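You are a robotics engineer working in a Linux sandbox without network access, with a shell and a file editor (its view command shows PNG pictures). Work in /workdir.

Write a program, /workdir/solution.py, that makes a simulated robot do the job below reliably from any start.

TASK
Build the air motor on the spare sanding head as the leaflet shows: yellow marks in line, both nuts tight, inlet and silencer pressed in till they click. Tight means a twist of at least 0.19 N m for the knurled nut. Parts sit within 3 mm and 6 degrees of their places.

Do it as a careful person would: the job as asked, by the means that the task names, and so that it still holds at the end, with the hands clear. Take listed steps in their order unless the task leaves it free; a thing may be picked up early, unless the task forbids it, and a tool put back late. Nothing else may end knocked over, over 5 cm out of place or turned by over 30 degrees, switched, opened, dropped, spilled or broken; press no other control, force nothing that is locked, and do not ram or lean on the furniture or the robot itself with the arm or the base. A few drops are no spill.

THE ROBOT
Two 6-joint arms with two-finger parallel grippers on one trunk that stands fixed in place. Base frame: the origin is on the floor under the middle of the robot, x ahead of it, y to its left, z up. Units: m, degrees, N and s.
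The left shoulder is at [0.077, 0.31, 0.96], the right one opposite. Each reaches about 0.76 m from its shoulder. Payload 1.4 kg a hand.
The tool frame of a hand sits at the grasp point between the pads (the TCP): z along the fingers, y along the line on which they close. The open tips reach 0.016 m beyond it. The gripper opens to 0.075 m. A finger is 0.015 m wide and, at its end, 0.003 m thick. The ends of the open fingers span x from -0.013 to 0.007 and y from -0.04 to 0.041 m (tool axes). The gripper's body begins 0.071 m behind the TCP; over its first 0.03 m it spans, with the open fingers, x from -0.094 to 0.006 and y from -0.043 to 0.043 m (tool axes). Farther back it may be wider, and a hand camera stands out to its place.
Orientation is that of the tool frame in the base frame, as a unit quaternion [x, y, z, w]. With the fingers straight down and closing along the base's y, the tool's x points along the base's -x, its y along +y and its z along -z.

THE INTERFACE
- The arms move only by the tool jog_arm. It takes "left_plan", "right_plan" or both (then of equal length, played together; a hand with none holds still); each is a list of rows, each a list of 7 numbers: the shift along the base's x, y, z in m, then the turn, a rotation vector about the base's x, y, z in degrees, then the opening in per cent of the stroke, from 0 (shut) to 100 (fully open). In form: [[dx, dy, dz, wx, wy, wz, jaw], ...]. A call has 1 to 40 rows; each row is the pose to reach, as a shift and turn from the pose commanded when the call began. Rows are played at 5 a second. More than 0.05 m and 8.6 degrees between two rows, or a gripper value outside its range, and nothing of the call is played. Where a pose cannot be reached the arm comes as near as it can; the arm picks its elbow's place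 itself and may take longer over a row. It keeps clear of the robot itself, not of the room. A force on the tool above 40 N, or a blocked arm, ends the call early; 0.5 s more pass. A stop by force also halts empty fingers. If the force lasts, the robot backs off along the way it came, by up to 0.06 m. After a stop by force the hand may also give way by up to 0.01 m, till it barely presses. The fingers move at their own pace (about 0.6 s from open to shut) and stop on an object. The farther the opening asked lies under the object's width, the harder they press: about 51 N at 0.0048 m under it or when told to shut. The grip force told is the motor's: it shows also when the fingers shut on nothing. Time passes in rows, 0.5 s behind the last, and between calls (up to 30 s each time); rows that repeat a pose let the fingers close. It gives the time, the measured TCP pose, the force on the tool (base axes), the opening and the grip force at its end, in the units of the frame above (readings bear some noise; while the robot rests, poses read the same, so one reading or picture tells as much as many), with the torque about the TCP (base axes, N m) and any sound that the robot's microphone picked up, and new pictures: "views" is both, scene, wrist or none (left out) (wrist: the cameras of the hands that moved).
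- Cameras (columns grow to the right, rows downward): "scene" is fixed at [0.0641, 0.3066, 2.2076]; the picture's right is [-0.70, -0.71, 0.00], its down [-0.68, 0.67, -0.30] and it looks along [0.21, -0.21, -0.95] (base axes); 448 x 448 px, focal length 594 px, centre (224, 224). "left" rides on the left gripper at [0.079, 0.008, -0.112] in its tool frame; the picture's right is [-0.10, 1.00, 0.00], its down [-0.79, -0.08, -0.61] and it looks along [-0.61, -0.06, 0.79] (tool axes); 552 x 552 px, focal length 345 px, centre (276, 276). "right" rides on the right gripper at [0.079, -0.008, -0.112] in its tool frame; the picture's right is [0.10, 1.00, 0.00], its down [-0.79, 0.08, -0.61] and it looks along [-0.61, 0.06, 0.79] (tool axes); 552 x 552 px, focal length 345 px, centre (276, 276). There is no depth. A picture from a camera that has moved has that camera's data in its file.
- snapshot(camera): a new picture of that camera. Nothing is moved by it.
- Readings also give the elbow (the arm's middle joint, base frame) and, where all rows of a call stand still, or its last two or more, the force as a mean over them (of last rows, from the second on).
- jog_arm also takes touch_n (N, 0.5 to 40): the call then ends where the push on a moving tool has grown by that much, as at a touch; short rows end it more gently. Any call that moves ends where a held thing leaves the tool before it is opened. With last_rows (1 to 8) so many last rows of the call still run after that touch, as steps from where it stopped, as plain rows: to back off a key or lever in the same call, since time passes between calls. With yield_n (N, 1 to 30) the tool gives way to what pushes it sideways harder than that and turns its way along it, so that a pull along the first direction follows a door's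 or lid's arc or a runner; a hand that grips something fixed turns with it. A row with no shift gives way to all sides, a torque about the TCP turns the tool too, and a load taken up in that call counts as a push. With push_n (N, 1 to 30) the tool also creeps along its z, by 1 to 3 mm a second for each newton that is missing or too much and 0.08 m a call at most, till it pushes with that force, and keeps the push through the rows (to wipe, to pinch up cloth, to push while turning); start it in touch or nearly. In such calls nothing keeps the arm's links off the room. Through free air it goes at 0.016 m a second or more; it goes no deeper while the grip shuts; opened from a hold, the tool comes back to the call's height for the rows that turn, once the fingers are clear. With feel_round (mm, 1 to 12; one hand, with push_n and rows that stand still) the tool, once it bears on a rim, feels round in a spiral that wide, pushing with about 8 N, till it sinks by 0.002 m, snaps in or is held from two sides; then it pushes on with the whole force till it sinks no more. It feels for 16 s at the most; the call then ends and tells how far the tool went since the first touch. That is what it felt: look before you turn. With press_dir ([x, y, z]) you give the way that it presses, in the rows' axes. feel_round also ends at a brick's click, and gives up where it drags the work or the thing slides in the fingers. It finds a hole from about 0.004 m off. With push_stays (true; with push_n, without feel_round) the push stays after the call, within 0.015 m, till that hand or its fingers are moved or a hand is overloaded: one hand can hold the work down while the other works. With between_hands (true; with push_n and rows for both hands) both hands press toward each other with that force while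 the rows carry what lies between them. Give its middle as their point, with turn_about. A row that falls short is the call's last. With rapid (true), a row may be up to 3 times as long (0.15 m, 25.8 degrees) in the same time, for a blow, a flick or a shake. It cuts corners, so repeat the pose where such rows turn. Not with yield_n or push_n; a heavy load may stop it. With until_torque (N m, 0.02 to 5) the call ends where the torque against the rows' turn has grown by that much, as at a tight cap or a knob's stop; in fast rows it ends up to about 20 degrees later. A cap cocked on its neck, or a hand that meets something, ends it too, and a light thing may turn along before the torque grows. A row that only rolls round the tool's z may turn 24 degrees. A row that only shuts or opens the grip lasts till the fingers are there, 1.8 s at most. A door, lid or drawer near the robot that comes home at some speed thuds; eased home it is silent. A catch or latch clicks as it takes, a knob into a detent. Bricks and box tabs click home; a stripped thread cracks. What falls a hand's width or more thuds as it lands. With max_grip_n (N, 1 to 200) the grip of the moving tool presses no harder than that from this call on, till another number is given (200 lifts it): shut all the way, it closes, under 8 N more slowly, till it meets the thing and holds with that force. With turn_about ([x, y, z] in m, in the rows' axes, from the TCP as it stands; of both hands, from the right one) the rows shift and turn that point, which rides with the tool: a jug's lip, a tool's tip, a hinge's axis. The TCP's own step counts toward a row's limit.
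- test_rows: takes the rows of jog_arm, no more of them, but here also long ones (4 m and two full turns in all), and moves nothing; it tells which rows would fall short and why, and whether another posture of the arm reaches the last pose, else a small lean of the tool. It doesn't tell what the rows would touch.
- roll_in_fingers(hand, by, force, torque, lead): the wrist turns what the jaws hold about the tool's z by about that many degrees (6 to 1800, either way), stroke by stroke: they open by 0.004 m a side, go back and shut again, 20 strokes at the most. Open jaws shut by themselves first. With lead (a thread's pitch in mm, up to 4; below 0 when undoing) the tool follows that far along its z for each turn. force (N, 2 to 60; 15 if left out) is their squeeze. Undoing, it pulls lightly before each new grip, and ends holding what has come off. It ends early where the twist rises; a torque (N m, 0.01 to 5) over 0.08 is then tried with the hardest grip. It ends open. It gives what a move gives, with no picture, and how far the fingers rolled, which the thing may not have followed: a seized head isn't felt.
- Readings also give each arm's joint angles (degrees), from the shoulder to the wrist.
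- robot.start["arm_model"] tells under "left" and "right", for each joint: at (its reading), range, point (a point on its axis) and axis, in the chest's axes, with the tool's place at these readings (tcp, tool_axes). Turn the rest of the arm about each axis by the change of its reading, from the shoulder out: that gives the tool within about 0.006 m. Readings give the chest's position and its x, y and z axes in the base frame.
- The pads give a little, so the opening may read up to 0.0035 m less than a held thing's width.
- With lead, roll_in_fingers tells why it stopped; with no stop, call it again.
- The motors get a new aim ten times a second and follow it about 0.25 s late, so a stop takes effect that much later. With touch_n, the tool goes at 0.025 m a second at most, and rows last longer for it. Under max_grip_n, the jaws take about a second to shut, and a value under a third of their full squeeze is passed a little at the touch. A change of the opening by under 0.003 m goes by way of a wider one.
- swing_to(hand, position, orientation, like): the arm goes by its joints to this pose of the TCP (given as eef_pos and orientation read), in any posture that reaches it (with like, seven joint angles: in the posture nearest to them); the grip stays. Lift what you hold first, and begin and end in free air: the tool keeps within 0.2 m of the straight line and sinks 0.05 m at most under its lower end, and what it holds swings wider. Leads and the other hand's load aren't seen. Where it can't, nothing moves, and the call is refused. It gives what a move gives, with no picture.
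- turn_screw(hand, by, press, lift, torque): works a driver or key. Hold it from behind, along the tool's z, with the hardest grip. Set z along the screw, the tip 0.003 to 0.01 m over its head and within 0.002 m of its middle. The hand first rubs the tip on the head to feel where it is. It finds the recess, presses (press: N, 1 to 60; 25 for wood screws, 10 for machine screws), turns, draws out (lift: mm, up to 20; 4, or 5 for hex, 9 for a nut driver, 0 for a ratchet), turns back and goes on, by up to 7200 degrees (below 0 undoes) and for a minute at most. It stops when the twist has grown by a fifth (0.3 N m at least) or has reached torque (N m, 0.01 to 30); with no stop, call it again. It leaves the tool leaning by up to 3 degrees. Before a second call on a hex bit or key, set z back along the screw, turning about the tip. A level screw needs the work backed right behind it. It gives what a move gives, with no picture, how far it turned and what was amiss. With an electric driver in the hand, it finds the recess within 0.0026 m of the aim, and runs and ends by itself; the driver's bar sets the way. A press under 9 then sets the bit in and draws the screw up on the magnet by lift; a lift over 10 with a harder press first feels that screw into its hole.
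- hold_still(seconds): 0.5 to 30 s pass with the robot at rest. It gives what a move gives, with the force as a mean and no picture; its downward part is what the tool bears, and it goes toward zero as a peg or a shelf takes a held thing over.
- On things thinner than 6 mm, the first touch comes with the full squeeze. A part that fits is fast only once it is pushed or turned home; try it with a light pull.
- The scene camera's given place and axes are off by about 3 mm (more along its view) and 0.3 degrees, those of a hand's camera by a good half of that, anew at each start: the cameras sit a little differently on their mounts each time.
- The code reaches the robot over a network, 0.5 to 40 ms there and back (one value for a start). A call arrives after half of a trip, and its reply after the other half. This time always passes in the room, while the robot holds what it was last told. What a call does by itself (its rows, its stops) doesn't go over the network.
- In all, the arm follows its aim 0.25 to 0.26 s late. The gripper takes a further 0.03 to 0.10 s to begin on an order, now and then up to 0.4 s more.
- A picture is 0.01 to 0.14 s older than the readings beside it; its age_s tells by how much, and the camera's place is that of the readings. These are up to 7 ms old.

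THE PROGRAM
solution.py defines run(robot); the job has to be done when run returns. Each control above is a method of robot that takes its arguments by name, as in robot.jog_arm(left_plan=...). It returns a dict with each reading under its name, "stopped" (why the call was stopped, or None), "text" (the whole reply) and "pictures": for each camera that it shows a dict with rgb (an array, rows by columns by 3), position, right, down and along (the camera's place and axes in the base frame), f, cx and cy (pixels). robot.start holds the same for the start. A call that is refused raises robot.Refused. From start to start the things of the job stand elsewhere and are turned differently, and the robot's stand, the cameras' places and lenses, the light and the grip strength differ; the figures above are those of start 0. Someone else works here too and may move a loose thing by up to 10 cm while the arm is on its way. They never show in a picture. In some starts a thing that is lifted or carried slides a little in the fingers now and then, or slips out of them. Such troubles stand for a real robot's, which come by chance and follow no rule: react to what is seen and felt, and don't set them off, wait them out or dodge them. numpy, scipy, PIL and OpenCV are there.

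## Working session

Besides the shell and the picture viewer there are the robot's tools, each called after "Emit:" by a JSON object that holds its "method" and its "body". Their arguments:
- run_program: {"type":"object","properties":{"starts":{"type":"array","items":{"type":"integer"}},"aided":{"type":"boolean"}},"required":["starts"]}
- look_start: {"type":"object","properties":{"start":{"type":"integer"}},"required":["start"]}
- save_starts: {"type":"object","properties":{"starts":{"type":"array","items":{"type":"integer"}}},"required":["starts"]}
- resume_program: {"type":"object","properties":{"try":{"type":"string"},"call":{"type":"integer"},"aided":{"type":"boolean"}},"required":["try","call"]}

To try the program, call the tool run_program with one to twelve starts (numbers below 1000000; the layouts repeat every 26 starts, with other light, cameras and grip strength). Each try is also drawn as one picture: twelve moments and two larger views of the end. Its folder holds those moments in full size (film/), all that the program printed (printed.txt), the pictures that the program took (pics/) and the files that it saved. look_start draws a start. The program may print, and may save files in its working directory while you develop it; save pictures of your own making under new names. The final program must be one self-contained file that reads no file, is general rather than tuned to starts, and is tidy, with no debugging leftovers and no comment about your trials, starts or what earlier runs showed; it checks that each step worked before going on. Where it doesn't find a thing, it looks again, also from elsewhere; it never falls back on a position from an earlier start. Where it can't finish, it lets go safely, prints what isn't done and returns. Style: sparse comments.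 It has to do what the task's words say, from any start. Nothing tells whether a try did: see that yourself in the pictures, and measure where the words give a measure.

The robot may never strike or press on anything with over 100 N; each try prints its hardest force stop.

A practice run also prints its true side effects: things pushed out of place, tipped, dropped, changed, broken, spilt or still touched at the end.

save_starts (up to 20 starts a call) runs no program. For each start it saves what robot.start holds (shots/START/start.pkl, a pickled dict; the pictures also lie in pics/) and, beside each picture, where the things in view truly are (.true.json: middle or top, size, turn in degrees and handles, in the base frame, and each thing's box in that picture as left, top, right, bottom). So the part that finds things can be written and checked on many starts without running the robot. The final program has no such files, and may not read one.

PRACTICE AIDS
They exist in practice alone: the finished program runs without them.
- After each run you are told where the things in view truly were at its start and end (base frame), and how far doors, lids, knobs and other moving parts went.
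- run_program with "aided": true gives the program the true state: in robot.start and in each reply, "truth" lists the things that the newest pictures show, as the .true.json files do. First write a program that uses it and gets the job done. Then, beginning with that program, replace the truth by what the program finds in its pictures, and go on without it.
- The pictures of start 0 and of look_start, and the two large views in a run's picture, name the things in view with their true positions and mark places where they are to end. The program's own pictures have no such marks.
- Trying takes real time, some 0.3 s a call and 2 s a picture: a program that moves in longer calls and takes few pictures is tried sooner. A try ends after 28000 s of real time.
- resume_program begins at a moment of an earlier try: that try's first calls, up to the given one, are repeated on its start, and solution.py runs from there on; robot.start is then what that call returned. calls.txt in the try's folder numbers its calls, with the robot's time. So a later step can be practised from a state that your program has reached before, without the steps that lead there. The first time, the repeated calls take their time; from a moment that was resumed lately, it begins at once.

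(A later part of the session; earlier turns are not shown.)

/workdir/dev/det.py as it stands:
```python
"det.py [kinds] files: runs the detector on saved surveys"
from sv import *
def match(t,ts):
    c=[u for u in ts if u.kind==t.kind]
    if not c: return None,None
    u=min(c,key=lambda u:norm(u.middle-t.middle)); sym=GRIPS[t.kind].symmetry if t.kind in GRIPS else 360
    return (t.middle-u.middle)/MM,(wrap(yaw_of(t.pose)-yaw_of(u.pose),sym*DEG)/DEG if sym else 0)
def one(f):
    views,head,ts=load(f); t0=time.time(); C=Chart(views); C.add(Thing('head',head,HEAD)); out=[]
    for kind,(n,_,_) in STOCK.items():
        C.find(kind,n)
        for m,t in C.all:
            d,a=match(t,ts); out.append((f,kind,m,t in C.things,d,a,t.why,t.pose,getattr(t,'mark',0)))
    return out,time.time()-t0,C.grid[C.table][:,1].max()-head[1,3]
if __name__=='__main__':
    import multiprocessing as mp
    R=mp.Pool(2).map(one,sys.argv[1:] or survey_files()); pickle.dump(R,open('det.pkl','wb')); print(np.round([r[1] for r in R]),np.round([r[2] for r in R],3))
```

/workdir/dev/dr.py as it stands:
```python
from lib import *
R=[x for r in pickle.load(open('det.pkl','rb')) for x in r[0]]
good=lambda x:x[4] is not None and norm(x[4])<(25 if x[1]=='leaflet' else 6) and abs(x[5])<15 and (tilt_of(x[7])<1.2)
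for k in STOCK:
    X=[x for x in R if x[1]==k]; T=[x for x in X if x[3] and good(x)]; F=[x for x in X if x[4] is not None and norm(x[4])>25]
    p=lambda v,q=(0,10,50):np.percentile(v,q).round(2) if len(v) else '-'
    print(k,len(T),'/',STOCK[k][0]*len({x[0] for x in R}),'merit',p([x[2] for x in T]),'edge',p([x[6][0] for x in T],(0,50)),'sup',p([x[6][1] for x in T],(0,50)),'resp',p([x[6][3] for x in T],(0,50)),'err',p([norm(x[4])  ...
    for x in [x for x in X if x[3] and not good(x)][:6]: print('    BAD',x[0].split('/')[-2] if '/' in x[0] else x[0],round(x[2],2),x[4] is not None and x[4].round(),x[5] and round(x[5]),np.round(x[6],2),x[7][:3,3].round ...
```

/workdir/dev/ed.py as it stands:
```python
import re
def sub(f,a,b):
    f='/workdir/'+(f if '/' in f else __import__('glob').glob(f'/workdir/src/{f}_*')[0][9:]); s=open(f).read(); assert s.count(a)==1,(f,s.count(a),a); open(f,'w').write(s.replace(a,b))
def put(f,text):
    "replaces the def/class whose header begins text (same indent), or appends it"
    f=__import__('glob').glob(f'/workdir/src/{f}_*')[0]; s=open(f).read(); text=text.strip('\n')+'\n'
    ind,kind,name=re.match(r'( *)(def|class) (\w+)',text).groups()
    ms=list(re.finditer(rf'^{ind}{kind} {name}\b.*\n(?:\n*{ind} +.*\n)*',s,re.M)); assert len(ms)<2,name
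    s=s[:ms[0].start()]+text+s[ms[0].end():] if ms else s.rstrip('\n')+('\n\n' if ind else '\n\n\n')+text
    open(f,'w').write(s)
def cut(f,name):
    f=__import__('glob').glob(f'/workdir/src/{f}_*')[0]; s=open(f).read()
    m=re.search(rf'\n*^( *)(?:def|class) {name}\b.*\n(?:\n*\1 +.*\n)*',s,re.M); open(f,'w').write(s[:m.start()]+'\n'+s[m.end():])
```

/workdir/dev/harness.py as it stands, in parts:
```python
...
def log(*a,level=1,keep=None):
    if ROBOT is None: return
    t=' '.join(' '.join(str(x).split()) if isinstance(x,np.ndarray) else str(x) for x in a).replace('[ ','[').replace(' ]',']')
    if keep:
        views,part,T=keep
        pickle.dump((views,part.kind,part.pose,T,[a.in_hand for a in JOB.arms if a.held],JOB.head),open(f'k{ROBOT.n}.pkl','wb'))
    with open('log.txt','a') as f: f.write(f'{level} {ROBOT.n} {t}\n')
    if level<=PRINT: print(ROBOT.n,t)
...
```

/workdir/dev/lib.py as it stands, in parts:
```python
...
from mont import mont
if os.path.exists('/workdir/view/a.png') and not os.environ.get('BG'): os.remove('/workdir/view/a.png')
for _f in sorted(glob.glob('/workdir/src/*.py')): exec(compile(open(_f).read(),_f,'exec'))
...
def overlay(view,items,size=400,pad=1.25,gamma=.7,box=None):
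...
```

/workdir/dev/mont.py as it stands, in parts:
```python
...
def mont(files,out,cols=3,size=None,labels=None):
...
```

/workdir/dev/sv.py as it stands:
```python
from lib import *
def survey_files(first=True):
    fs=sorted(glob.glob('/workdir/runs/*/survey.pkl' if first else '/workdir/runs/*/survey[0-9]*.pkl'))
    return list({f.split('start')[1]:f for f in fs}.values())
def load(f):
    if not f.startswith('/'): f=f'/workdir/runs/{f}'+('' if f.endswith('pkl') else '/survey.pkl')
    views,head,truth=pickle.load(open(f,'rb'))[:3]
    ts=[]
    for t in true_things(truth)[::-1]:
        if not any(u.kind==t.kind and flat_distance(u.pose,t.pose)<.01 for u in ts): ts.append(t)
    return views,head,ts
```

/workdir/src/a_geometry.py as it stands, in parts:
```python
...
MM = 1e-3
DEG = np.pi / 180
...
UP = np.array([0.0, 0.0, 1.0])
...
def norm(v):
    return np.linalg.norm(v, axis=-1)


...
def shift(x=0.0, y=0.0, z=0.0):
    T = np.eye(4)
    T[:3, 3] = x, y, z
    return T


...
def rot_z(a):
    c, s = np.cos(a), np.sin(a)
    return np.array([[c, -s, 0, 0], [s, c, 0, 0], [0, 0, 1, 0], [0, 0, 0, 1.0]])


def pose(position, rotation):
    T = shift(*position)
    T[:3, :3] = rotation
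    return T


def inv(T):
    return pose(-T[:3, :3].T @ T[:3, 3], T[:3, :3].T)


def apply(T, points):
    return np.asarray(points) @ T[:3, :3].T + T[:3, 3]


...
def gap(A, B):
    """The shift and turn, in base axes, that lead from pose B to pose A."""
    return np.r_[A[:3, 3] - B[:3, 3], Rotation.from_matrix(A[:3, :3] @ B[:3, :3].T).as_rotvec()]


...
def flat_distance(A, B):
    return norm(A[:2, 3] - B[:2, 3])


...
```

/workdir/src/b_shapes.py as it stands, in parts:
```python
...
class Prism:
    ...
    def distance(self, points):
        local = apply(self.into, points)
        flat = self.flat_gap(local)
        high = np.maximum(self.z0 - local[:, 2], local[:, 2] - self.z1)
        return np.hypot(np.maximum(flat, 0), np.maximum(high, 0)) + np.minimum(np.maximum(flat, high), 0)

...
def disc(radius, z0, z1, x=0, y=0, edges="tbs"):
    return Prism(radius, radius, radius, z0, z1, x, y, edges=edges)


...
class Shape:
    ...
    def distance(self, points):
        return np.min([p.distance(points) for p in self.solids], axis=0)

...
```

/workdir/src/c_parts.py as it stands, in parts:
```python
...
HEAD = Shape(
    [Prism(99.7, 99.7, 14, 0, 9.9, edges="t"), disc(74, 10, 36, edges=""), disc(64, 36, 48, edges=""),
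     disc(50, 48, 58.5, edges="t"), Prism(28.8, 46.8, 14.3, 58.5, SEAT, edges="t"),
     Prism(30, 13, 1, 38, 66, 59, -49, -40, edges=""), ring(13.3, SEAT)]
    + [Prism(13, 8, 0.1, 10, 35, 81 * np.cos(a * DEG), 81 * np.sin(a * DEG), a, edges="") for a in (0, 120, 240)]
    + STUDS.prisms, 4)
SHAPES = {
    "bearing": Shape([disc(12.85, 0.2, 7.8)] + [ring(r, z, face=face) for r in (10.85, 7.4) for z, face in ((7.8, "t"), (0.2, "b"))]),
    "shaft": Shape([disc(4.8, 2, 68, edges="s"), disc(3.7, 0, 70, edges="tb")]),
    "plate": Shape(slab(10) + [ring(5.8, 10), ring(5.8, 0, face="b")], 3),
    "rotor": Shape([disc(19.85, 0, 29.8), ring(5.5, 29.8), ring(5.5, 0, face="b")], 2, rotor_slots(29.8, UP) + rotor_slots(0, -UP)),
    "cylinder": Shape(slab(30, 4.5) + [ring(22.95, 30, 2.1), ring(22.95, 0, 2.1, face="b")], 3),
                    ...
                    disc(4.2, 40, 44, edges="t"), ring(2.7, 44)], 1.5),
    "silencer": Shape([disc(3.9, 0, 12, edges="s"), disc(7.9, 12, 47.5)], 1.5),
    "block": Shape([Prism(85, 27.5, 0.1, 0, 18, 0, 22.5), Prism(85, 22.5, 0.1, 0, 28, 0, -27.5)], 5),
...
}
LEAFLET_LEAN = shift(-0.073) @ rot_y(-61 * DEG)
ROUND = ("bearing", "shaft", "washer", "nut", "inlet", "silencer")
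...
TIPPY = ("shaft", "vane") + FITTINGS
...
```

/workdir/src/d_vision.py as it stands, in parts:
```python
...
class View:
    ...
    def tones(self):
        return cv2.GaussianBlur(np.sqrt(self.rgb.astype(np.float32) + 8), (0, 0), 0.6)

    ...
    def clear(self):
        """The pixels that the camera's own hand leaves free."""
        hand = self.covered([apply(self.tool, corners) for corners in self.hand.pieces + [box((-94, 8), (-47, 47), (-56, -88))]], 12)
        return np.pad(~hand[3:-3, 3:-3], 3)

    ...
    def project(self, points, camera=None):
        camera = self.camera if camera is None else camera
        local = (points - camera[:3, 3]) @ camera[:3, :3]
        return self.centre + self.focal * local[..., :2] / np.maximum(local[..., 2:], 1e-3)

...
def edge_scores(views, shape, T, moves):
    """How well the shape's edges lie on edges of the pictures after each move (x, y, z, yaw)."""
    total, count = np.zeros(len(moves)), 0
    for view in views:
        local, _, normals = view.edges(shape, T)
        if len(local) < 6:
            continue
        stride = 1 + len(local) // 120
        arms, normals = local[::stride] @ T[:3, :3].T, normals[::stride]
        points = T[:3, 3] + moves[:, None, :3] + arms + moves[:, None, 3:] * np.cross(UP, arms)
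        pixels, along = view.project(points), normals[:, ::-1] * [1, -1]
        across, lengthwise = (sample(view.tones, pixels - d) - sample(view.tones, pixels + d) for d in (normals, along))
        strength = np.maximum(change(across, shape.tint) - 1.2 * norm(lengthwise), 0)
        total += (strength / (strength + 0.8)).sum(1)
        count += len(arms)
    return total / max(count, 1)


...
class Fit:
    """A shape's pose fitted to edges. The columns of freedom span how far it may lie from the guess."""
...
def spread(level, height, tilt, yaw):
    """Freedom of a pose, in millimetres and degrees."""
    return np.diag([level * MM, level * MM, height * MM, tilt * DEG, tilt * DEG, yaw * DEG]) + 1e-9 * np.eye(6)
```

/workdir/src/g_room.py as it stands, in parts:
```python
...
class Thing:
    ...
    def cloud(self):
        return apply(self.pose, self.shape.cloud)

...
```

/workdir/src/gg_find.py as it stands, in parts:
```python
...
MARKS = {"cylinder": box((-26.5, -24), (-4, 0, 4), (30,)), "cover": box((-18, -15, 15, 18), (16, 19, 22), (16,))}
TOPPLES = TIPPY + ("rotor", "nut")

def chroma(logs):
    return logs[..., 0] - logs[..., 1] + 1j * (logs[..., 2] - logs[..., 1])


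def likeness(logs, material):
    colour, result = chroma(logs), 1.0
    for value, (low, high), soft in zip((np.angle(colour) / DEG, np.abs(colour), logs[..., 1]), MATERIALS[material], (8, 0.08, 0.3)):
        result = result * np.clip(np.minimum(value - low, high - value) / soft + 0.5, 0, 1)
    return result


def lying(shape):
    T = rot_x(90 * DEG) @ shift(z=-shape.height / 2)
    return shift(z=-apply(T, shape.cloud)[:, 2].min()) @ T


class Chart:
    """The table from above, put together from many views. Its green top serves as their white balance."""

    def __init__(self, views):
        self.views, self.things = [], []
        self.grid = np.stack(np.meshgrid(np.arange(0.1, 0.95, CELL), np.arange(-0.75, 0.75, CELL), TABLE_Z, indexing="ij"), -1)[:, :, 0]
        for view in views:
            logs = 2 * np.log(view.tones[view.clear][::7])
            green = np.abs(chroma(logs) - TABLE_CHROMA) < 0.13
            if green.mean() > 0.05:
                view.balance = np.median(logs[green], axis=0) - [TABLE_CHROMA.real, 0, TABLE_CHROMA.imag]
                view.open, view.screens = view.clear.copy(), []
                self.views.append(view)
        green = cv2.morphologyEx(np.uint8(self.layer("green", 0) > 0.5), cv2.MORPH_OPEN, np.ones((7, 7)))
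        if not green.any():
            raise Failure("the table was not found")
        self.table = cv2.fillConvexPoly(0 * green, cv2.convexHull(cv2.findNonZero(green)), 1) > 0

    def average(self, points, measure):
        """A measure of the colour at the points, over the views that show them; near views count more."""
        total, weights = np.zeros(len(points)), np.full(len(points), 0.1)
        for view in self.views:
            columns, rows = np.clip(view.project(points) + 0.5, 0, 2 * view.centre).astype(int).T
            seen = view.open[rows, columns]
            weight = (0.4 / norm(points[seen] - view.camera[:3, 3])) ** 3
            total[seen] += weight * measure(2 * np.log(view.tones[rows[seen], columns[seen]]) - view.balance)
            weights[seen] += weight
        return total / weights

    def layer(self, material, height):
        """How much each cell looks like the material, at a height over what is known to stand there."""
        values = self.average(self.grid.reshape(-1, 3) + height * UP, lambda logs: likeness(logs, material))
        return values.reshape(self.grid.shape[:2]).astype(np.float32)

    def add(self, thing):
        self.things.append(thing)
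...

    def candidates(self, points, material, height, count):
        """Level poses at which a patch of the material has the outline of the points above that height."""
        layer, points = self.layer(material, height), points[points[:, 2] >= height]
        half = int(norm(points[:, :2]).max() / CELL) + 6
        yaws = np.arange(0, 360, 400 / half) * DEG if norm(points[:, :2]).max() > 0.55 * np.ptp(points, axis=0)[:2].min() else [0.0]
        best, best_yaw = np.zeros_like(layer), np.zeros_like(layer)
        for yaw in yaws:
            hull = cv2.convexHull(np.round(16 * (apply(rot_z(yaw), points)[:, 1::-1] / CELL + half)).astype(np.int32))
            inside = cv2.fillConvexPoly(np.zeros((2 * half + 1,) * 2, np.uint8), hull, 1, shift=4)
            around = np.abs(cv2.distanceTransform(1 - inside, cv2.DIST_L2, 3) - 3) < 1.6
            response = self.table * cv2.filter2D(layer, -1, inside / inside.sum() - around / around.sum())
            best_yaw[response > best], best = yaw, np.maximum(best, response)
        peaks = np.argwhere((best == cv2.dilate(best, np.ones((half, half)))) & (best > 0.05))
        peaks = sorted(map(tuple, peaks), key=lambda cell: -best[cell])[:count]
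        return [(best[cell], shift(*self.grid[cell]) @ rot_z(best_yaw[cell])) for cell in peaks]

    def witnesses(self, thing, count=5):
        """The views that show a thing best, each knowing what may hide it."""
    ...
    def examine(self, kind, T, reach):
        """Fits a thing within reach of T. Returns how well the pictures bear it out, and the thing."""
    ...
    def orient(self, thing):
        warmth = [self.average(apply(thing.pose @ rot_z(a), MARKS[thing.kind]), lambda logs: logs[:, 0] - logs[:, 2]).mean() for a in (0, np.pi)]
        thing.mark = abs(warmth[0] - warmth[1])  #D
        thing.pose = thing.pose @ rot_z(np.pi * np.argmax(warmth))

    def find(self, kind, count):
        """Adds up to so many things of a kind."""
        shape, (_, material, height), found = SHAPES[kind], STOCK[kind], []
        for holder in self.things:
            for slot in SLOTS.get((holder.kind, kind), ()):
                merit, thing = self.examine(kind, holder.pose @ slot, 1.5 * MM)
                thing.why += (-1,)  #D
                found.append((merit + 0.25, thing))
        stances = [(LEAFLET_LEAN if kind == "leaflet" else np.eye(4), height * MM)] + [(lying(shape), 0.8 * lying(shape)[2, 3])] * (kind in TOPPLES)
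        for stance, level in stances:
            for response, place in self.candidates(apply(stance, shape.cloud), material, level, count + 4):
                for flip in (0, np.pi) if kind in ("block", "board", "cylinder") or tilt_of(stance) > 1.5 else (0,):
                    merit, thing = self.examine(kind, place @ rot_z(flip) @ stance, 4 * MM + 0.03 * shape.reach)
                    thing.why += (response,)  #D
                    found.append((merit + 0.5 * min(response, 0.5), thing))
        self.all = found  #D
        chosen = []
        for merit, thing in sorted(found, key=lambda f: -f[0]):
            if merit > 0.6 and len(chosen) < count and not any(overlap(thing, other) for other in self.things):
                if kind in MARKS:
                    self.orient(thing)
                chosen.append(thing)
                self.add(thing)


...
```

```bash
cd /workdir/dev; cat > t.py <<'E'
from ed import *
sub('gg','''        return total / weights
''','''        return total / weights, 1 - 0.1 / weights
''')
sub('gg','''"""A measure of the colour at the points, over the views that show them; near views count more."""''','''"""A measure of the colour at the points, near views counting more, and how well each point is seen."""''')
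put('gg','''
    def layer(self, material, height):
        """How much each cell looks like the material and how much unlike it, at a height over what stands there."""
        like, seen = self.average(self.grid.reshape(-1, 3) + height * UP, lambda logs: likeness(logs, material))
        return np.float32([like, seen - like]).reshape(2, *self.grid.shape[:2])
''')
sub('gg','self.layer("green", 0) >','self.layer("green", 0)[0] >')
sub('gg','logs[:, 2]).mean()','logs[:, 2])[0].mean()')
put('gg','''
    def candidates(self, points, material, height, count):
        """Level poses at which a patch of the material has the outline of the points above that height."""
        (like, unlike), points = self.layer(material, height), points[points[:, 2] >= height]
        reach = norm(points[:, :2]).max()
        half = int(reach / CELL) + 6
        best, best_yaw = np.zeros_like(like), np.zeros_like(like)
        for yaw in np.arange(0, 180, 400 / half) * DEG if reach > 0.55 * np.ptp(points[:, :2], axis=0).min() else [0.0]:
            hull = cv2.convexHull(np.round(16 * (apply(rot_z(yaw), points)[:, 1::-1] / CELL + half)).astype(np.int32))
            inside = cv2.fillConvexPoly(np.zeros((2 * half + 1,) * 2, np.uint8), hull, 1, shift=4)
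            around = np.abs(cv2.distanceTransform(1 - inside, cv2.DIST_L2, 3) - 3) < 1.6
            response = self.table * cv2.filter2D(like, -1, inside / inside.sum()) * cv2.filter2D(unlike, -1, around / around.sum()) ** 2
            best_yaw[response > best], best = yaw, np.maximum(best, response)
        peaks = np.argwhere((best == cv2.dilate(best, np.ones((half, half)))) & (best > 0.05))
        peaks = sorted(map(tuple, peaks), key=lambda cell: -best[cell])[:count]
        return [(best[cell], shift(*self.grid[cell]) @ rot_z(best_yaw[cell])) for cell in peaks]
''')
put('gg','''
    def find(self, wanted):
        """Adds the likeliest things, as many of each kind as are wanted at the most."""
        found = [find for kind, count in wanted.items() if count > 0 for find in self.possible(kind, count)]
        self.all = found  #D
        for merit, thing in sorted(found, key=lambda find: -find[0]):
            if merit > 0.6 and wanted[thing.kind] > 0 and not any(overlap(thing, other) for other in self.things):
                if thing.kind in MARKS:
                    self.orient(thing)
                wanted[thing.kind] -= 1
                self.add(thing)

    def possible(self, kind, count):
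        """Things of a kind that may be there, each with its merit."""
        shape, (_, material, height) = SHAPES[kind], STOCK[kind]
        for holder in self.things:
            for slot in SLOTS.get((holder.kind, kind), ()):
                merit, thing = self.examine(kind, holder.pose @ slot, 1.5 * MM)
                thing.why += (-1,)  #D
                count -= merit > 0.45
                yield merit + 0.25, thing
        stances = [(LEAFLET_LEAN if kind == "leaflet" else np.eye(4), height * MM, GUESSES.get(kind, (0,)))]
        if kind in TOPPLES:
            stances.append((lying(shape), 0.8 * lying(shape)[2, 3], (0, 180)))
        for stance, level, yaws in stances * (count > 0):
            for (response, place), yaw in itertools.product(self.candidates(apply(stance, shape.cloud), material, level, count + 4), yaws):
                merit, thing = self.examine(kind, place @ rot_z(yaw * DEG) @ stance, 4 * MM + 0.03 * shape.reach)
                thing.why += (response,)  #D
                yield merit + 0.25 * min(response / (0.2 if kind == "bearing" else 0.5), 1), thing
''')
sub('gg','count -= merit > 0.45','count -= int(merit > 0.45)')
sub('gg','TOPPLES = ','''GUESSES = {"rotor": (0, 18, 36, 54), **dict.fromkeys(("leaflet", "block", "board", "cylinder"), (0, 180))}
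ROUNDS = [("leaflet",), ("block", "board"), ("plate", "cover", "cylinder", "rotor"), ("bearing",), ("nut", "washer") + TIPPY]
TOPPLES = ''')
put('gg','''
def overlap(a, b):
    """Whether one of two things lies for a good part inside the other, which is no holder of it."""
    shares = [(u.shape.distance(apply(inv(u.pose), v.cloud[::3])) < 0.5 * MM).mean() for u, v in ((a, b), (b, a))]
    return max(shares) > 0.3 and (b.kind, a.kind) not in SLOTS
''')
sub('c','disc(7.9, 12, 47.5)]','disc(8.2, 12, 16, edges="b"), disc(7.9, 16, 47.5)]')
sub('dev/det.py','''    for kind,(n,_,_) in STOCK.items():
        C.find(kind,n)
        for m,t in C.all:
            d,a=match(t,ts); out.append((f,kind,m,t in C.things,d,a,t.why,t.pose,getattr(t,'mark',0)))
''','''    A=[]
    for kinds in ROUNDS: C.find({k:STOCK[k][0] for k in kinds}); A+=C.all
    off=np.median([d for d,a in [match(t,ts) for t in C.things] if d is not None],0)
    for m,t in A:
        d,a=match(t,ts); out.append((f,t.kind,m,t in C.things,None if d is None else d-off,a,t.why,t.pose,getattr(t,'mark',0)))
''')
E
python3 t.py; time python3 det.py; python3 dr.py
```

```text
[17. 16. 18. 19. 17. 17. 18. 17. 19. 18. 17. 18. 18. 20. 19. 20. 20. 19. 17.] [0.594 0.597 0.597 0.6   0.598 0.599 0.598 0.599 0.599 0.598 0.602 0.601 0.6   0.602 0.598 0.599 0.6   0.597 0.6  ]
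leaflet 1 / 19 merit [0.63 0.63 0.63] edge [0.54 0.54] sup [0.51 0.51] resp [0.26 0.26] err [4.52 4.52] | false [0.43 0.6 ] edge [0.3  0.45] resp [0.27 0.28]
block 17 / 19 merit [0.74 0.8  0.89] edge [0.53 0.58] sup [0.5  0.66] resp [0.43 0.54] err [1.3  5.17] | false [0.51 0.55] edge [0.27 0.33] resp [0.6  0.61]
    BAD 031_start40 0.94 False None [  0.64   0.7  836.     0.56] [0.6   0.281 0.74 ] 0
board 18 / 19 merit [0.71 0.86 0.95] edge [0.54 0.66] sup [0.47 0.72] resp [0.35 0.58] err [1.63 5.96] | false [0.45 0.49] edge [0.24 0.25] resp [0.41 0.42]
    BAD 031_start40 1.17 False None [   0.71    0.93 1225.      0.55] [ 0.624 -0.262  0.74 ] 0
plate 37 / 38 merit [0.74 0.86 0.97] edge [0.54 0.73] sup [0.49 0.74] resp [0.34 0.76] err [1.39 4.34] | false [0.4  0.57] edge [0.24 0.35] resp [0.18 0.45]
    BAD 031_start40 1.08 [ 6. -2.  0.] 1 [  0.79   0.85 869.     0.77] [ 0.418 -0.198  0.74 ] 0
cover 19 / 19 merit [0.78 0.82 0.92] edge [0.54 0.65] sup [0.54 0.67] resp [0.54 0.71] err [1.45 4.11] | false [0.36 0.43] edge [0.22 0.24] resp [0.14 0.17] mark [0.25 0.35 0.52]
cylinder 19 / 19 merit [0.84 0.88 0.99] edge [0.56 0.66] sup [0.6  0.75] resp [0.47 0.64] err [0.86 3.59] | false [0.33 0.43] edge [0.16 0.32] resp [0.3  0.41] mark [0.62 0.89 1.05]
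rotor 19 / 19 merit [0.76 0.86 0.92] edge [0.5  0.58] sup [0.52 0.68] resp [0.5  0.65] err [1.33 3.92] | false [0.54 0.61] edge [0.24 0.31] resp [0.49 0.63]
bearing 36 / 38 merit [0.79 0.85 0.94] edge [0.44 0.63] sup [0.55 0.71] resp [0.17 0.43] err [1.02 4.98] | false [0.47 0.62] edge [0.27 0.3 ] resp [0.12 0.19]
    BAD 031_start32 0.92 [ 7.  1. -0.] 0 [  0.54   0.69 548.     0.39] [ 0.48  -0.492  0.74 ] 0
    BAD 031_start40 0.65 [ 7. -2.  0.] 0 [  0.4    0.51 554.     0.12] [ 0.393 -0.118  0.74 ] 0
nut 38 / 38 merit [0.67 0.83 0.93] edge [0.47 0.71] sup [0.43 0.71] resp [0.49 0.74] err [1.52 5.66] | false [0.53 0.84] edge [0.26 0.6 ] resp [0.47 0.59]
silencer 16 / 19 merit [0.76 0.8  0.9 ] edge [0.47 0.55] sup [0.53 0.67] resp [0.57 0.72] err [1.19 4.87] | false [0.54 0.68] edge [0.32 0.45] resp [0.41 0.51]
    BAD 016_start16 0.73 [  8.  -2. -14.] 0 [  0.4    0.54 519.     0.42] [ 0.7   -0.407  0.748] 90
    BAD 031_start32 0.98 [ 5.  4. -0.] 0 [  0.55   0.76 517.     0.71] [ 0.603 -0.412  0.74 ] 0
    BAD 031_start40 1.01 [7. 1. 0.] 0 [  0.56   0.78 484.     0.68] [ 0.604 -0.379  0.74 ] 0
shaft 18 / 19 merit [0.77 0.83 0.95] edge [0.48 0.62] sup [0.55 0.73] resp [-1. -1.] err [1.5  4.98] | false [0.61 0.66] edge [0.26 0.33] resp [0.45 0.53]
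    BAD 024_start0 0.66 [-247. -715.   10.] 0 [  0.23   0.49 164.     0.42] [ 0.335 -0.387  0.756] 0
vane 90 / 95 merit [0.64 0.76 0.93] edge [0.35 0.53] sup [0.42 0.74] resp [-1. -1.] err [1.53 5.09] | false [0.33 0.39] edge [0.18 0.23] resp [0.39 0.44]
washer 33 / 38 merit [0.74 0.8  0.9 ] edge [0.44 0.56] sup [0.53 0.69] resp [-1. -1.] err [1.45 5.65] | false [0.89 0.95] edge [0.68 0.69] resp [0.51 0.52]
    BAD 020_start19 0.95 [181. 172.  10.] 0 [  0.62   0.74 240.     0.5 ] [ 0.489 -0.133  0.766] 0
    BAD 031_start32 0.79 [ 7. -1. -0.] 0 [  0.51   0.57 240.    -1.  ] [ 0.319 -0.436  0.756] 0
    BAD 031_start40 1.07 [6. 0. 0.] 0 [  0.63   0.87 240.    -1.  ] [ 0.555 -0.282  0.756] 0
    BAD 031_start49 0.84 [-203.  142.   11.] 0 [  0.49   0.65 214.     0.45] [ 0.254 -0.261  0.767] 0
    BAD 031_start49 0.91 [ 5. -4. -8.] 0 [ 0.61  0.9  69.    0.34] [ 0.461 -0.451  0.748] 0
inlet 15 / 19 merit [0.63 0.71 0.85] edge [0.32 0.5 ] sup [0.42 0.68] resp [0.33 0.4 ] err [1.37 4.92] | false [0.55 0.75] edge [0.33 0.49] resp [0.46 0.58]
    BAD 024_start0 0.75 [-270. -195.   16.] 0 [  0.41   0.6  158.     0.42] [ 0.341 -0.39   0.756] 0
real	2m59.646s
user	5m19.481s
sys	0m22.903s
```

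```bash
cd /workdir/dev; cat > t.py <<'E'
from sv import *
ims=[]
for f in ('024_start0','031_start30'):
    views,head,ts=load(f); C=Chart(views); C.add(Thing('head',head,HEAD)); print(len(C.views))
    L=[t for t in ts if t.kind=='leaflet'][0]
    like,un=C.layer('metal',0); w=C.layer('wood',.017)[0]
    ims.append(np.pad(np.uint8(np.dstack([like,un*.5+.2*C.table,w])*255)[::-1,::-1][:,24:-24],((0,212),(0,0),(0,0))))
    C.find({'leaflet':1})
    for m,t in C.all: print(round(m,2),(gap(t.pose,L.pose)/U).round(),np.round(t.why,2))
    vs=C.witnesses(L); F=Fit(vs,L.shape,L.pose,spread(10,5,3,3),(8,6,4,3,2)); print((gap(F.pose,L.pose)/U).round(1),F.support)
    ims+=[overlay(v,[(L.shape,L.pose)],552,box=(276,276,276)) for v in vs[-2:]]
mont(ims,'/workdir/view/a.png',3,480)
E
python3 t.py
```

```text
16
0.24 [159. 147.  -0.  -0.  -0. 180.] [ 0.13  0.15 59.    0.24]
0.45 [  7. 168.   0.  -0.   0.   0.] [  0.3    0.35 382.     0.24]
0.44 [ 152. -237.    0.    0.   -0.   81.] [  0.21   0.34 442.     0.23]
0.39 [ 204. -128.    0.    0.    0.  -98.] [  0.16   0.29 303.     0.23]
0.22 [-321.  -85.   -0.    0.    0.  167.] [  0.13   0.12 238.     0.21]
0.19 [-457.  -19.   -0.    0.    0.  -14.] [  0.09   0.08 199.     0.21]
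0.21 [-282.   13.   10.   -0.   -0.   94.] [  0.09   0.13 191.     0.18]
0.48 [-250.  169.   10.   -0.    0.  -87.] [  0.28   0.44 123.     0.18]
0.31 [ -17. -603.    0.   -0.    0.   77.] [ 0.18  0.29 76.    0.14]
0.19 [  18. -454.    0.    0.    0. -100.] [  0.08   0.12 257.     0.14]
[-1.9  0.   6.9  0.2  1.9  0.1] 0.6137136976407291
32Traceback (most recent call last):
  File "/workdir/dev/t.py", line 5, in <module>
    L=[t for t in ts if t.kind=='leaflet'][0]
      ~~~~~~~~~~~~~~~~~~~~~~~~~~~~~~~~~~~~^^^
IndexError: list index out of range
```

View /workdir/view/a.png

```text
The path /workdir/view/a.png does not exist. Please provide a valid path.
```

```bash
cd /workdir/dev; sed -i "s/031_start30/031_start27/; s/for m,t in C.all: /for m,t in C.all[:2]: /" t.py; python3 t.py
```

```text
16
0.24 [159. 147.  -0.  -0.  -0. 180.] [ 0.13  0.15 59.    0.24]
0.45 [  7. 168.   0.  -0.   0.   0.] [  0.3    0.35 382.     0.24]
[-1.9  0.   6.9  0.2  1.9  0.1] 0.6137136976407291
32
0.32 [163. -35.   0.   0.  -0. 177.] [  0.15   0.21 141.     0.26]
0.63 [ 3. -1.  0. -0.  0. -0.] [  0.54   0.51 499.     0.26]
[ 0.5  2.7  3.5  0.   0.4 -0.3] 0.8325225473399019
```

View /workdir/view/a.png

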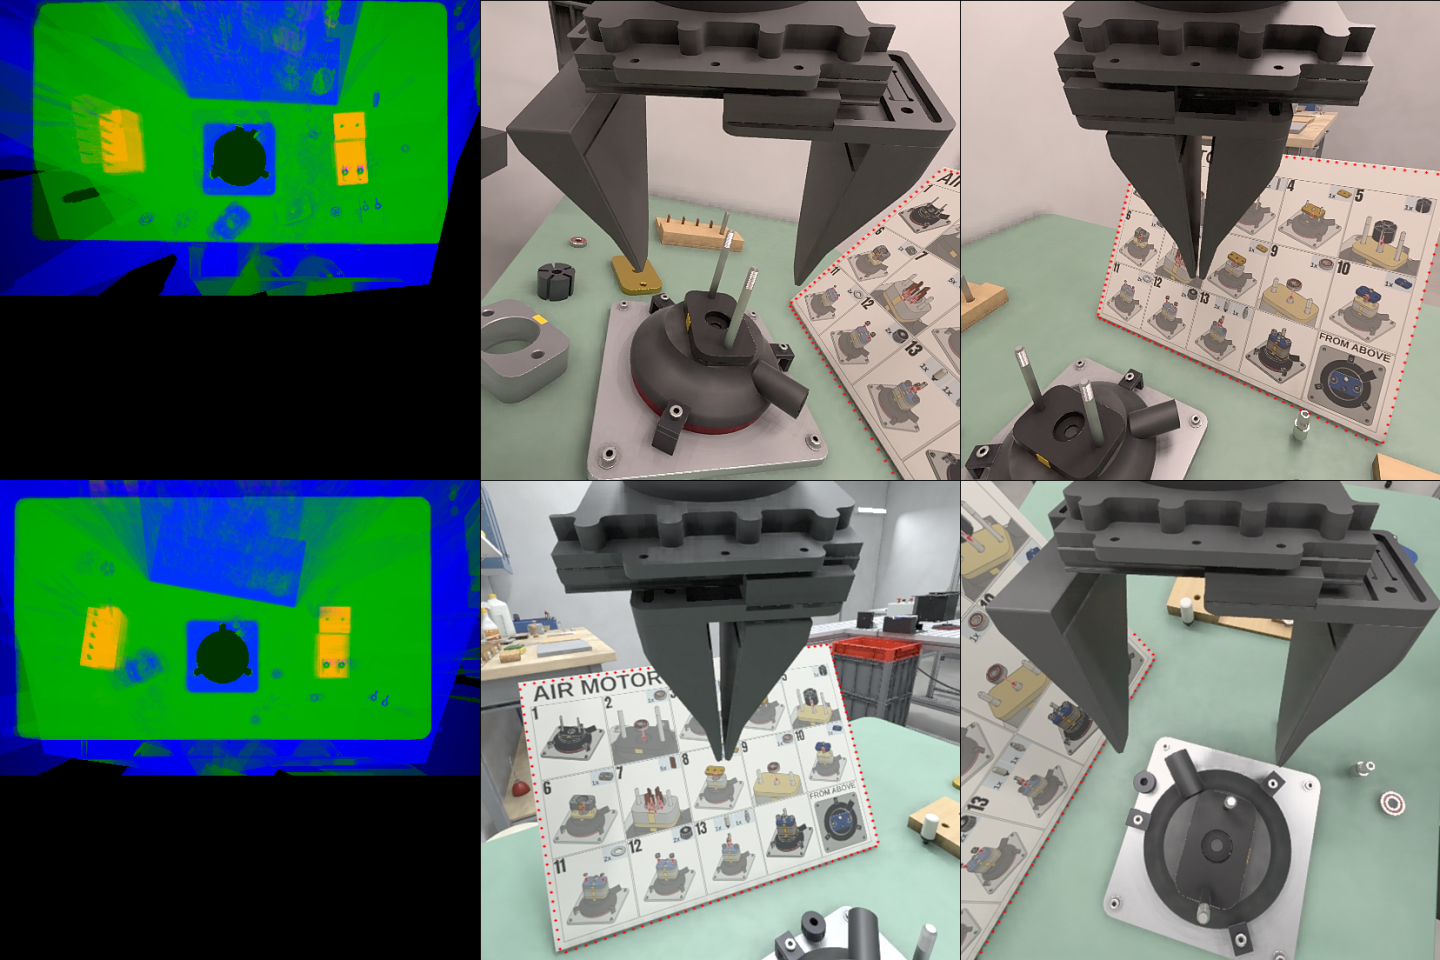

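```bash
cd /workdir/dev; cat > t.py <<'E'
from ed import *
sub('gg','''        for view in views:
            logs = 2 * np.log(view.tones[view.clear][::7])
            green = np.abs(chroma(logs) - TABLE_CHROMA) < 0.13
            if green.mean() > 0.05:
                view.balance = np.median(logs[green], axis=0) - [TABLE_CHROMA.real, 0, TABLE_CHROMA.imag]
                view.open, view.screens = view.clear.copy(), []
                self.views.append(view)
''','''        for _, group in itertools.groupby(views, lambda view: view.arm):
            self.views += balanced(list(group))
''')
sub('gg','''def lying(''','''def balanced(views):
    """Those of one camera's views that show the green table top, which serves as their white balance."""
    samples = [2 * np.log(view.tones[view.clear][::7]) for view in views]
    colours = chroma(np.vstack(samples))
    greenest = colours[np.argsort((colours / TABLE_CHROMA).real)[-len(colours) // 3:]]
    for view, logs in zip(views, samples):
        green = np.abs(chroma(logs) - np.median(greenest.real) - 1j * np.median(greenest.imag)) < 0.09
        if green.mean() > 0.05:
            view.balance = np.median(logs[green], axis=0) - [TABLE_CHROMA.real, 0, TABLE_CHROMA.imag]
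            view.open = view.clear.copy()
            yield view


def lying(''')
sub('gg',' Its green top serves as their white balance.','')
sub('gg','''points[points[:, 2] >= height]
''','''points[np.abs(points[:, 2] - height - 0.05) <= 0.05]
''')
sub('gg','cv2.filter2D(like, -1','cv2.filter2D(like * self.table, -1')
sub('gg','''        best, best_yaw = np.zeros_like(like), np.zeros_like(like)
        for yaw in np.arange(0, 180, 400 / half)''','''        best, best_yaw = np.zeros_like(like), np.zeros_like(like)
        for yaw in np.arange(-90, 90, 400 / half)''')
sub('gg','("leaflet", "block", "board", "cylinder")','("block", "board", "cylinder")')
sub('gg','merit + 0.25 * min(response / (0.2 if kind == "bearing" else 0.5), 1)','merit + min({"leaflet": 1.5, "bearing": 1.5, "washer": 0.2}.get(kind, 0.4) * response, 0.35)')
sub('gg','("bearing",), ("nut", "washer") + TIPPY]','("bearing",), ("nut",) + TIPPY, ("washer",)]')
sub('gg','count -= int(merit > 0.45)','count -= int(merit > 0.35)')
sub('c','shift(-0.073) @','shift(-0.073, 0, 0.003) @')
E
python3 t.py; time python3 det.py; python3 dr.py | grep -v 'start40\|start32'
```

```text
[20. 17. 19. 20. 17. 18. 19. 17. 19. 19. 19. 19. 19. 18. 20. 19. 19. 19. 18.] [0.596 0.597 0.597 0.6   0.598 0.599 0.598 0.599 0.599 0.598 0.602 0.601 0.6   0.602 0.598 0.599 0.6   0.597 0.6  ]
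leaflet 3 / 19 merit [0.87 0.87 0.9 ] edge [0.47 0.48] sup [0.54 0.57] resp [0.31 0.31] err [13.82 17.58] | false [0.8 0.9] edge [0.42 0.49] resp [0.3  0.31]
    BAD 024_start0 0.74 [  -3. -103.    3.] 0 [  0.38   0.41 394.     0.27] [ 0.651 -0.173  0.743] 61
    BAD 016_start13 0.87 [  8. -86.   3.] 0 [  0.42   0.54 435.     0.3 ] [ 0.619 -0.082  0.743] 61
    BAD 024_start15 0.75 [-11. -88.   3.] -1 [  0.4    0.41 401.     0.28] [ 0.601 -0.152  0.743] 61
    BAD 016_start16 0.8 [-15. -88.   3.] 0 [  0.42   0.47 433.     0.3 ] [ 0.682 -0.13   0.743] 61
    BAD 020_start19 0.74 [ -3. -59.   3.] 0 [  0.37   0.4  471.     0.3 ] [0.614 0.035 0.743] 61
    BAD 020_start20 0.81 [ -1. -63.   3.] 0 [  0.47   0.48 421.     0.29] [ 0.645 -0.215  0.743] 61
block 18 / 19 merit [0.66 0.71 0.84] edge [0.41 0.58] sup [0.47 0.64] resp [0.43 0.53] err [1.2  5.14] | false [0.48 0.53] edge [0.27 0.33] resp [0.59 0.6 ]
board 16 / 19 merit [0.67 0.89 0.93] edge [0.55 0.68] sup [0.47 0.73] resp [0.35 0.59] err [1.63 5.98] | false [0.43 0.55] edge [0.24 0.33] resp [0.41 0.42]
plate 37 / 38 merit [0.79 0.89 1.03] edge [0.59 0.73] sup [0.51 0.74] resp [0.33 0.76] err [1.39 4.42] | false [0.32 0.46] edge [0.3  0.35] resp [0.2  0.44]
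cover 19 / 19 merit [0.79 0.85 0.96] edge [0.52 0.66] sup [0.54 0.68] resp [0.55 0.7 ] err [1.45 4.03] | false [0.33 0.34] edge [0.19 0.2 ] resp [0.15 0.17] mark [0.25 0.35 0.52]
cylinder 19 / 19 merit [0.84 0.89 0.99] edge [0.54 0.65] sup [0.6  0.76] resp [0.43 0.62] err [0.87 3.2 ] | false [0.27 0.39] edge [0.15 0.31] resp [0.24 0.4 ] mark [0.62 0.89 1.05]
rotor 19 / 19 merit [0.78 0.87 0.92] edge [0.5  0.57] sup [0.52 0.68] resp [0.5  0.66] err [1.37 3.61] | false [0.42 0.55] edge [0.25 0.35] resp [0.46 0.63]
bearing 36 / 38 merit [0.86 0.95 1.04] edge [0.44 0.63] sup [0.55 0.71] resp [0.16 0.42] err [1.05 4.47] | false [0.49 0.64] edge [0.3  0.33] resp [0.08 0.11]
nut 38 / 38 merit [0.7  0.86 0.97] edge [0.47 0.7 ] sup [0.43 0.7 ] resp [0.54 0.74] err [1.54 5.65] | false [0.5  0.74] edge [0.26 0.61] resp [0.46 0.58]
silencer 16 / 19 merit [0.74 0.83 0.93] edge [0.47 0.55] sup [0.53 0.68] resp [0.57 0.72] err [1.32 4.84] | false [0.44 0.55] edge [0.28 0.36] resp [0.36 0.52]
    BAD 016_start16 0.69 [  9.  -1. -14.] 0 [  0.43   0.54 519.     0.43] [ 0.701 -0.406  0.748] 90
shaft 19 / 19 merit [0.77 0.84 0.94] edge [0.48 0.62] sup [0.55 0.73] resp [-1. -1.] err [1.42 4.87] | false - edge - resp -
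vane 94 / 95 merit [0.67 0.76 0.93] edge [0.35 0.52] sup [0.46 0.74] resp [-1. -1.] err [1.59 5.1 ] | false - edge - resp -
washer 32 / 38 merit [0.68 0.78 0.89] edge [0.36 0.56] sup [0.46 0.68] resp [-1. -1.] err [1.48 5.66] | false [0.69 0.79] edge [0.71 0.77] resp [0.51 0.53]
    BAD 024_start15 0.66 [-144.  229.   11.] 0 [  0.72   0.59 240.     0.53] [ 0.317 -0.111  0.767] 0
    BAD 024_start15 0.64 [-79.  41.  -8.] 0 [  0.51   0.61 226.     0.34] [ 0.382 -0.299  0.748] 0
    BAD 031_start30 0.69 [-230.  -49.   10.] 0 [  0.52   0.63 222.     0.52] [ 0.393 -0.314  0.766] 0
    BAD 031_start30 0.79 [-219.  -59.   10.] 0 [  0.77   0.73 240.     0.49] [ 0.394 -0.281  0.766] 0
inlet 14 / 19 merit [0.65 0.7  0.85] edge [0.33 0.5 ] sup [0.48 0.7 ] resp [0.33 0.4 ] err [1.26 4.01] | false [0.5  0.69] edge [0.33 0.46] resp [0.45 0.55]
real	3m6.244s
user	5m22.101s
sys	0m23.823s
```

```bash
cd /workdir/dev; cat > t.py <<'E'
from ed import *
put('gg','''
    def candidates(self, points, material, height, count):
        """Level poses at which a patch of the material has the outline of the points above that height."""
        def footprint(yaw, depth):
            chosen = apply(rot_z(yaw), points[points[:, 2] < height + depth])
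            hull = cv2.convexHull(np.round(16 * (chosen[:, 1::-1] / CELL + half)).astype(np.int32))
            return cv2.fillConvexPoly(np.zeros((2 * half + 1,) * 2, np.uint8), hull, 1, shift=4)

        (like, unlike), points = self.layer(material, height), points[points[:, 2] >= height]
        reach = norm(points[:, :2]).max()
        half = int(reach / CELL) + 6
        best, best_yaw = np.zeros_like(like), np.zeros_like(like)
        for yaw in np.arange(-90, 90, 400 / half) * DEG if reach > 0.55 * np.ptp(points[:, :2], axis=0).min() else [0.0]:
            inside = footprint(yaw, 0.1)
            around = (np.abs(cv2.distanceTransform(1 - inside, cv2.DIST_L2, 3) - 3) < 1.6) & (footprint(yaw, 1) == 0)
            response = cv2.filter2D(like * self.table, -1, inside / inside.sum()) * cv2.filter2D(unlike, -1, around / around.sum()) ** 2
            best_yaw[response > best], best = yaw, np.maximum(best, response)
        peaks = np.argwhere((best == cv2.dilate(best, np.ones((half, half)))) & (best > 0.05))
        peaks = sorted(map(tuple, peaks), key=lambda cell: -best[cell])[:count]
        return [(best[cell], shift(*self.grid[cell]) @ rot_z(best_yaw[cell])) for cell in peaks]
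''')
sub('dev/dr.py',"else 6)","else 9)")
open('dr.py','a').write('''    for f in {x[0] for x in R}:
        if sum(x[3] for x in X if x[0]==f)<STOCK[k][0]:
            print('    MISS',f.split('/')[-2] if '/' in f else f,[(round(x[2],2),x[4] is not None and x[4].round(),np.round(x[6],2)) for x in sorted([x for x in X if x[0]==f and not x[3]],key=lambda x:norm(x[4]) if x[4] is not None else 0)[:1]])
''')
E
python3 t.py; python3 det.py >/dev/null; python3 dr.py | grep  'leaflet\|BAD\|MISS\|inlet\|washer'
```

```text
leaflet 11 / 19 merit [0.74 0.79 0.94] edge [0.39 0.6 ] sup [0.4  0.61] resp [0.62 0.68] err [ 4.16 19.8 ] | false [0.75 0.83] edge [0.39 0.42] resp [0.67 0.69]
    BAD 024_start0 0.75 [ 5. 28.  3.] 0 [  0.39   0.41 432.     0.61] [ 0.659 -0.042  0.743] 61
    BAD 016_start16 0.83 [11. 44.  3.] -1 [  0.42   0.5  429.     0.68] [0.709 0.002 0.743] 61
    BAD 031_start30 0.84 False None [  0.43   0.51 404.     0.65] [0.708 0.131 0.743] 61
    BAD 031_start40 0.83 False None [  0.47   0.5  386.     0.68] [0.759 0.04  0.743] 61
    BAD 031_start43 0.8 [-1. 27.  3.] 0 [  0.41   0.47 464.     0.67] [ 0.627 -0.072  0.743] 61
    BAD 031_start44 0.97 False None [  0.6    0.64 515.     0.66] [ 0.608 -0.012  0.743] 61
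    BAD 031_start40 0.92 False None [  0.59   0.7  836.     0.57] [0.6   0.281 0.74 ] 0
    BAD 031_start40 1.14 False None [   0.73    0.93 1225.      0.55] [ 0.624 -0.262  0.74 ] 0
    MISS 016_start16 [(np.float64(0.59), array([  7.,  -4., -14.]), array([  0.36,   0.43, 519.  ,   0.42]))]
    MISS 024_start0 [(np.float64(0.57), array([ 1., -0.,  0.]), array([  0.32,   0.35, 183.  ,  -1.  ]))]
washer 38 / 38 merit [0.68 0.78 0.9 ] edge [0.36 0.56] sup [0.46 0.69] resp [-1. -1.] err [1.41 6.97] | false - edge - resp -
inlet 13 / 19 merit [0.68 0.75 0.85] edge [0.39 0.5 ] sup [0.51 0.7 ] resp [0.33 0.4 ] err [1.21 4.07] | false [0.5 0.7] edge [0.33 0.46] resp [0.45 0.54]
    BAD 016_start16 0.7 [  76. -278.  -15.] 0 [  0.45   0.5  439.     0.54] [ 0.699 -0.409  0.747] 90
    MISS 031_start49 [(np.float64(0.35), array([54., 26.,  8.]), array([  0.14,   0.23, 409.  ,   0.32]))]
    MISS 024_start0 [(np.float64(0.65), array([  26., -192.,   -0.]), array([  0.42,   0.5 , 444.  ,   0.42]))]
    MISS 031_start40 [(np.float64(0.69), array([129., -26.,   0.]), array([  0.36,   0.51, 405.  ,   0.49]))]
    MISS 020_start20 [(np.float64(0.58), array([-4.,  4.,  0.]), array([  0.32,   0.42, 409.  ,   0.43]))]
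    MISS 024_start15 [(np.float64(0.33), array([-66.,  89.,  16.]), array([  0.13,   0.2 , 450.  ,   0.35]))]
```

```bash
cd /workdir/dev; cat > t.py <<'E'
from sv import *
rows=[]
for f in '031_start49 024_start0 031_start40 020_start20 024_start15 016_start16'.split():
    views,head,ts=load(f); C=Chart(views); C.add(Thing('head',head,HEAD))
    for kinds in ROUNDS[:2]: C.find({k:STOCK[k][0] for k in kinds})
    for t in [t for t in ts if t.kind=='inlet']:
        cs=C.candidates(t.shape.cloud,'metal',.038,30); i=np.argmin([flat_distance(T,t.pose) for _,T in cs]); m,u=C.examine('inlet',t.pose,.006)
        print(f,t.pose[:3,3],'rank',i,round(cs[i][0],2),round(flat_distance(cs[i][1],t.pose)/MM),np.round([c[0] for c in cs[:9]],2),round(m,2),np.round(u.why,2),((u.pose-t.pose)[:2,3]/MM).round())
        ims=[overlay(v,[(t.shape,u.pose)],160,box=(*v.project(t.middle),.03*345/norm(v.camera[:3,3]-t.middle))) for v in C.witnesses(t)]
        a,b=np.unravel_index(norm(C.grid[...,:2]-t.pose[:2,3]).argmin(),C.table.shape); L=C.layer('metal',.038)[:,a-16:a+16,b-16:b+16]
        rows.append(np.hstack(ims+[0*ims[0]]*(5-len(ims))+[cv2.resize(np.uint8(255*np.dstack([L[0],L[1]*.5,L[0]])),(160,160),interpolation=0)]))
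cv2.imwrite('/workdir/view/a.png',np.vstack(rows))
E
python3 t.py
```

```text
031_start49 [ 0.384 -0.468  0.74 ] rank 11 0.25 5 [0.38 0.37 0.32 0.32 0.32 0.31 0.3  0.29 0.28] 0.65 [  0.5    0.68 354.  ] [-4. -1.]
024_start0 [ 0.614 -0.196  0.74 ] rank 4 0.33 2 [0.42 0.39 0.38 0.33 0.33 0.33 0.32 0.31 0.31] 0.55 [  0.44   0.57 387.  ] [-2.  0.]
031_start40 [ 0.473 -0.357  0.74 ] rank 6 0.32 12 [0.49 0.44 0.38 0.36 0.35 0.32 0.32 0.31 0.29] 0.8 [  0.27   0.82 444.  ] [9. 2.]
020_start20 [ 0.429 -0.232  0.74 ] rank 1 0.43 4 [0.51 0.43 0.37 0.35 0.34 0.34 0.33 0.32 0.3 ] 0.36 [  0.3    0.38 408.  ] [-6.  1.]
024_start15 [ 0.496 -0.466  0.74 ] rank 12 0.27 5 [0.45 0.36 0.35 0.31 0.31 0.3  0.3  0.3  0.29] 0.64 [  0.46   0.66 438.  ] [-7. -0.]
016_start16 [ 0.606 -0.127  0.74 ] rank 0 0.46 6 [0.46 0.42 0.41 0.4  0.39 0.38 0.37 0.37 0.35] 0.46 [  0.33   0.48 429.  ] [-7. -2.]
```

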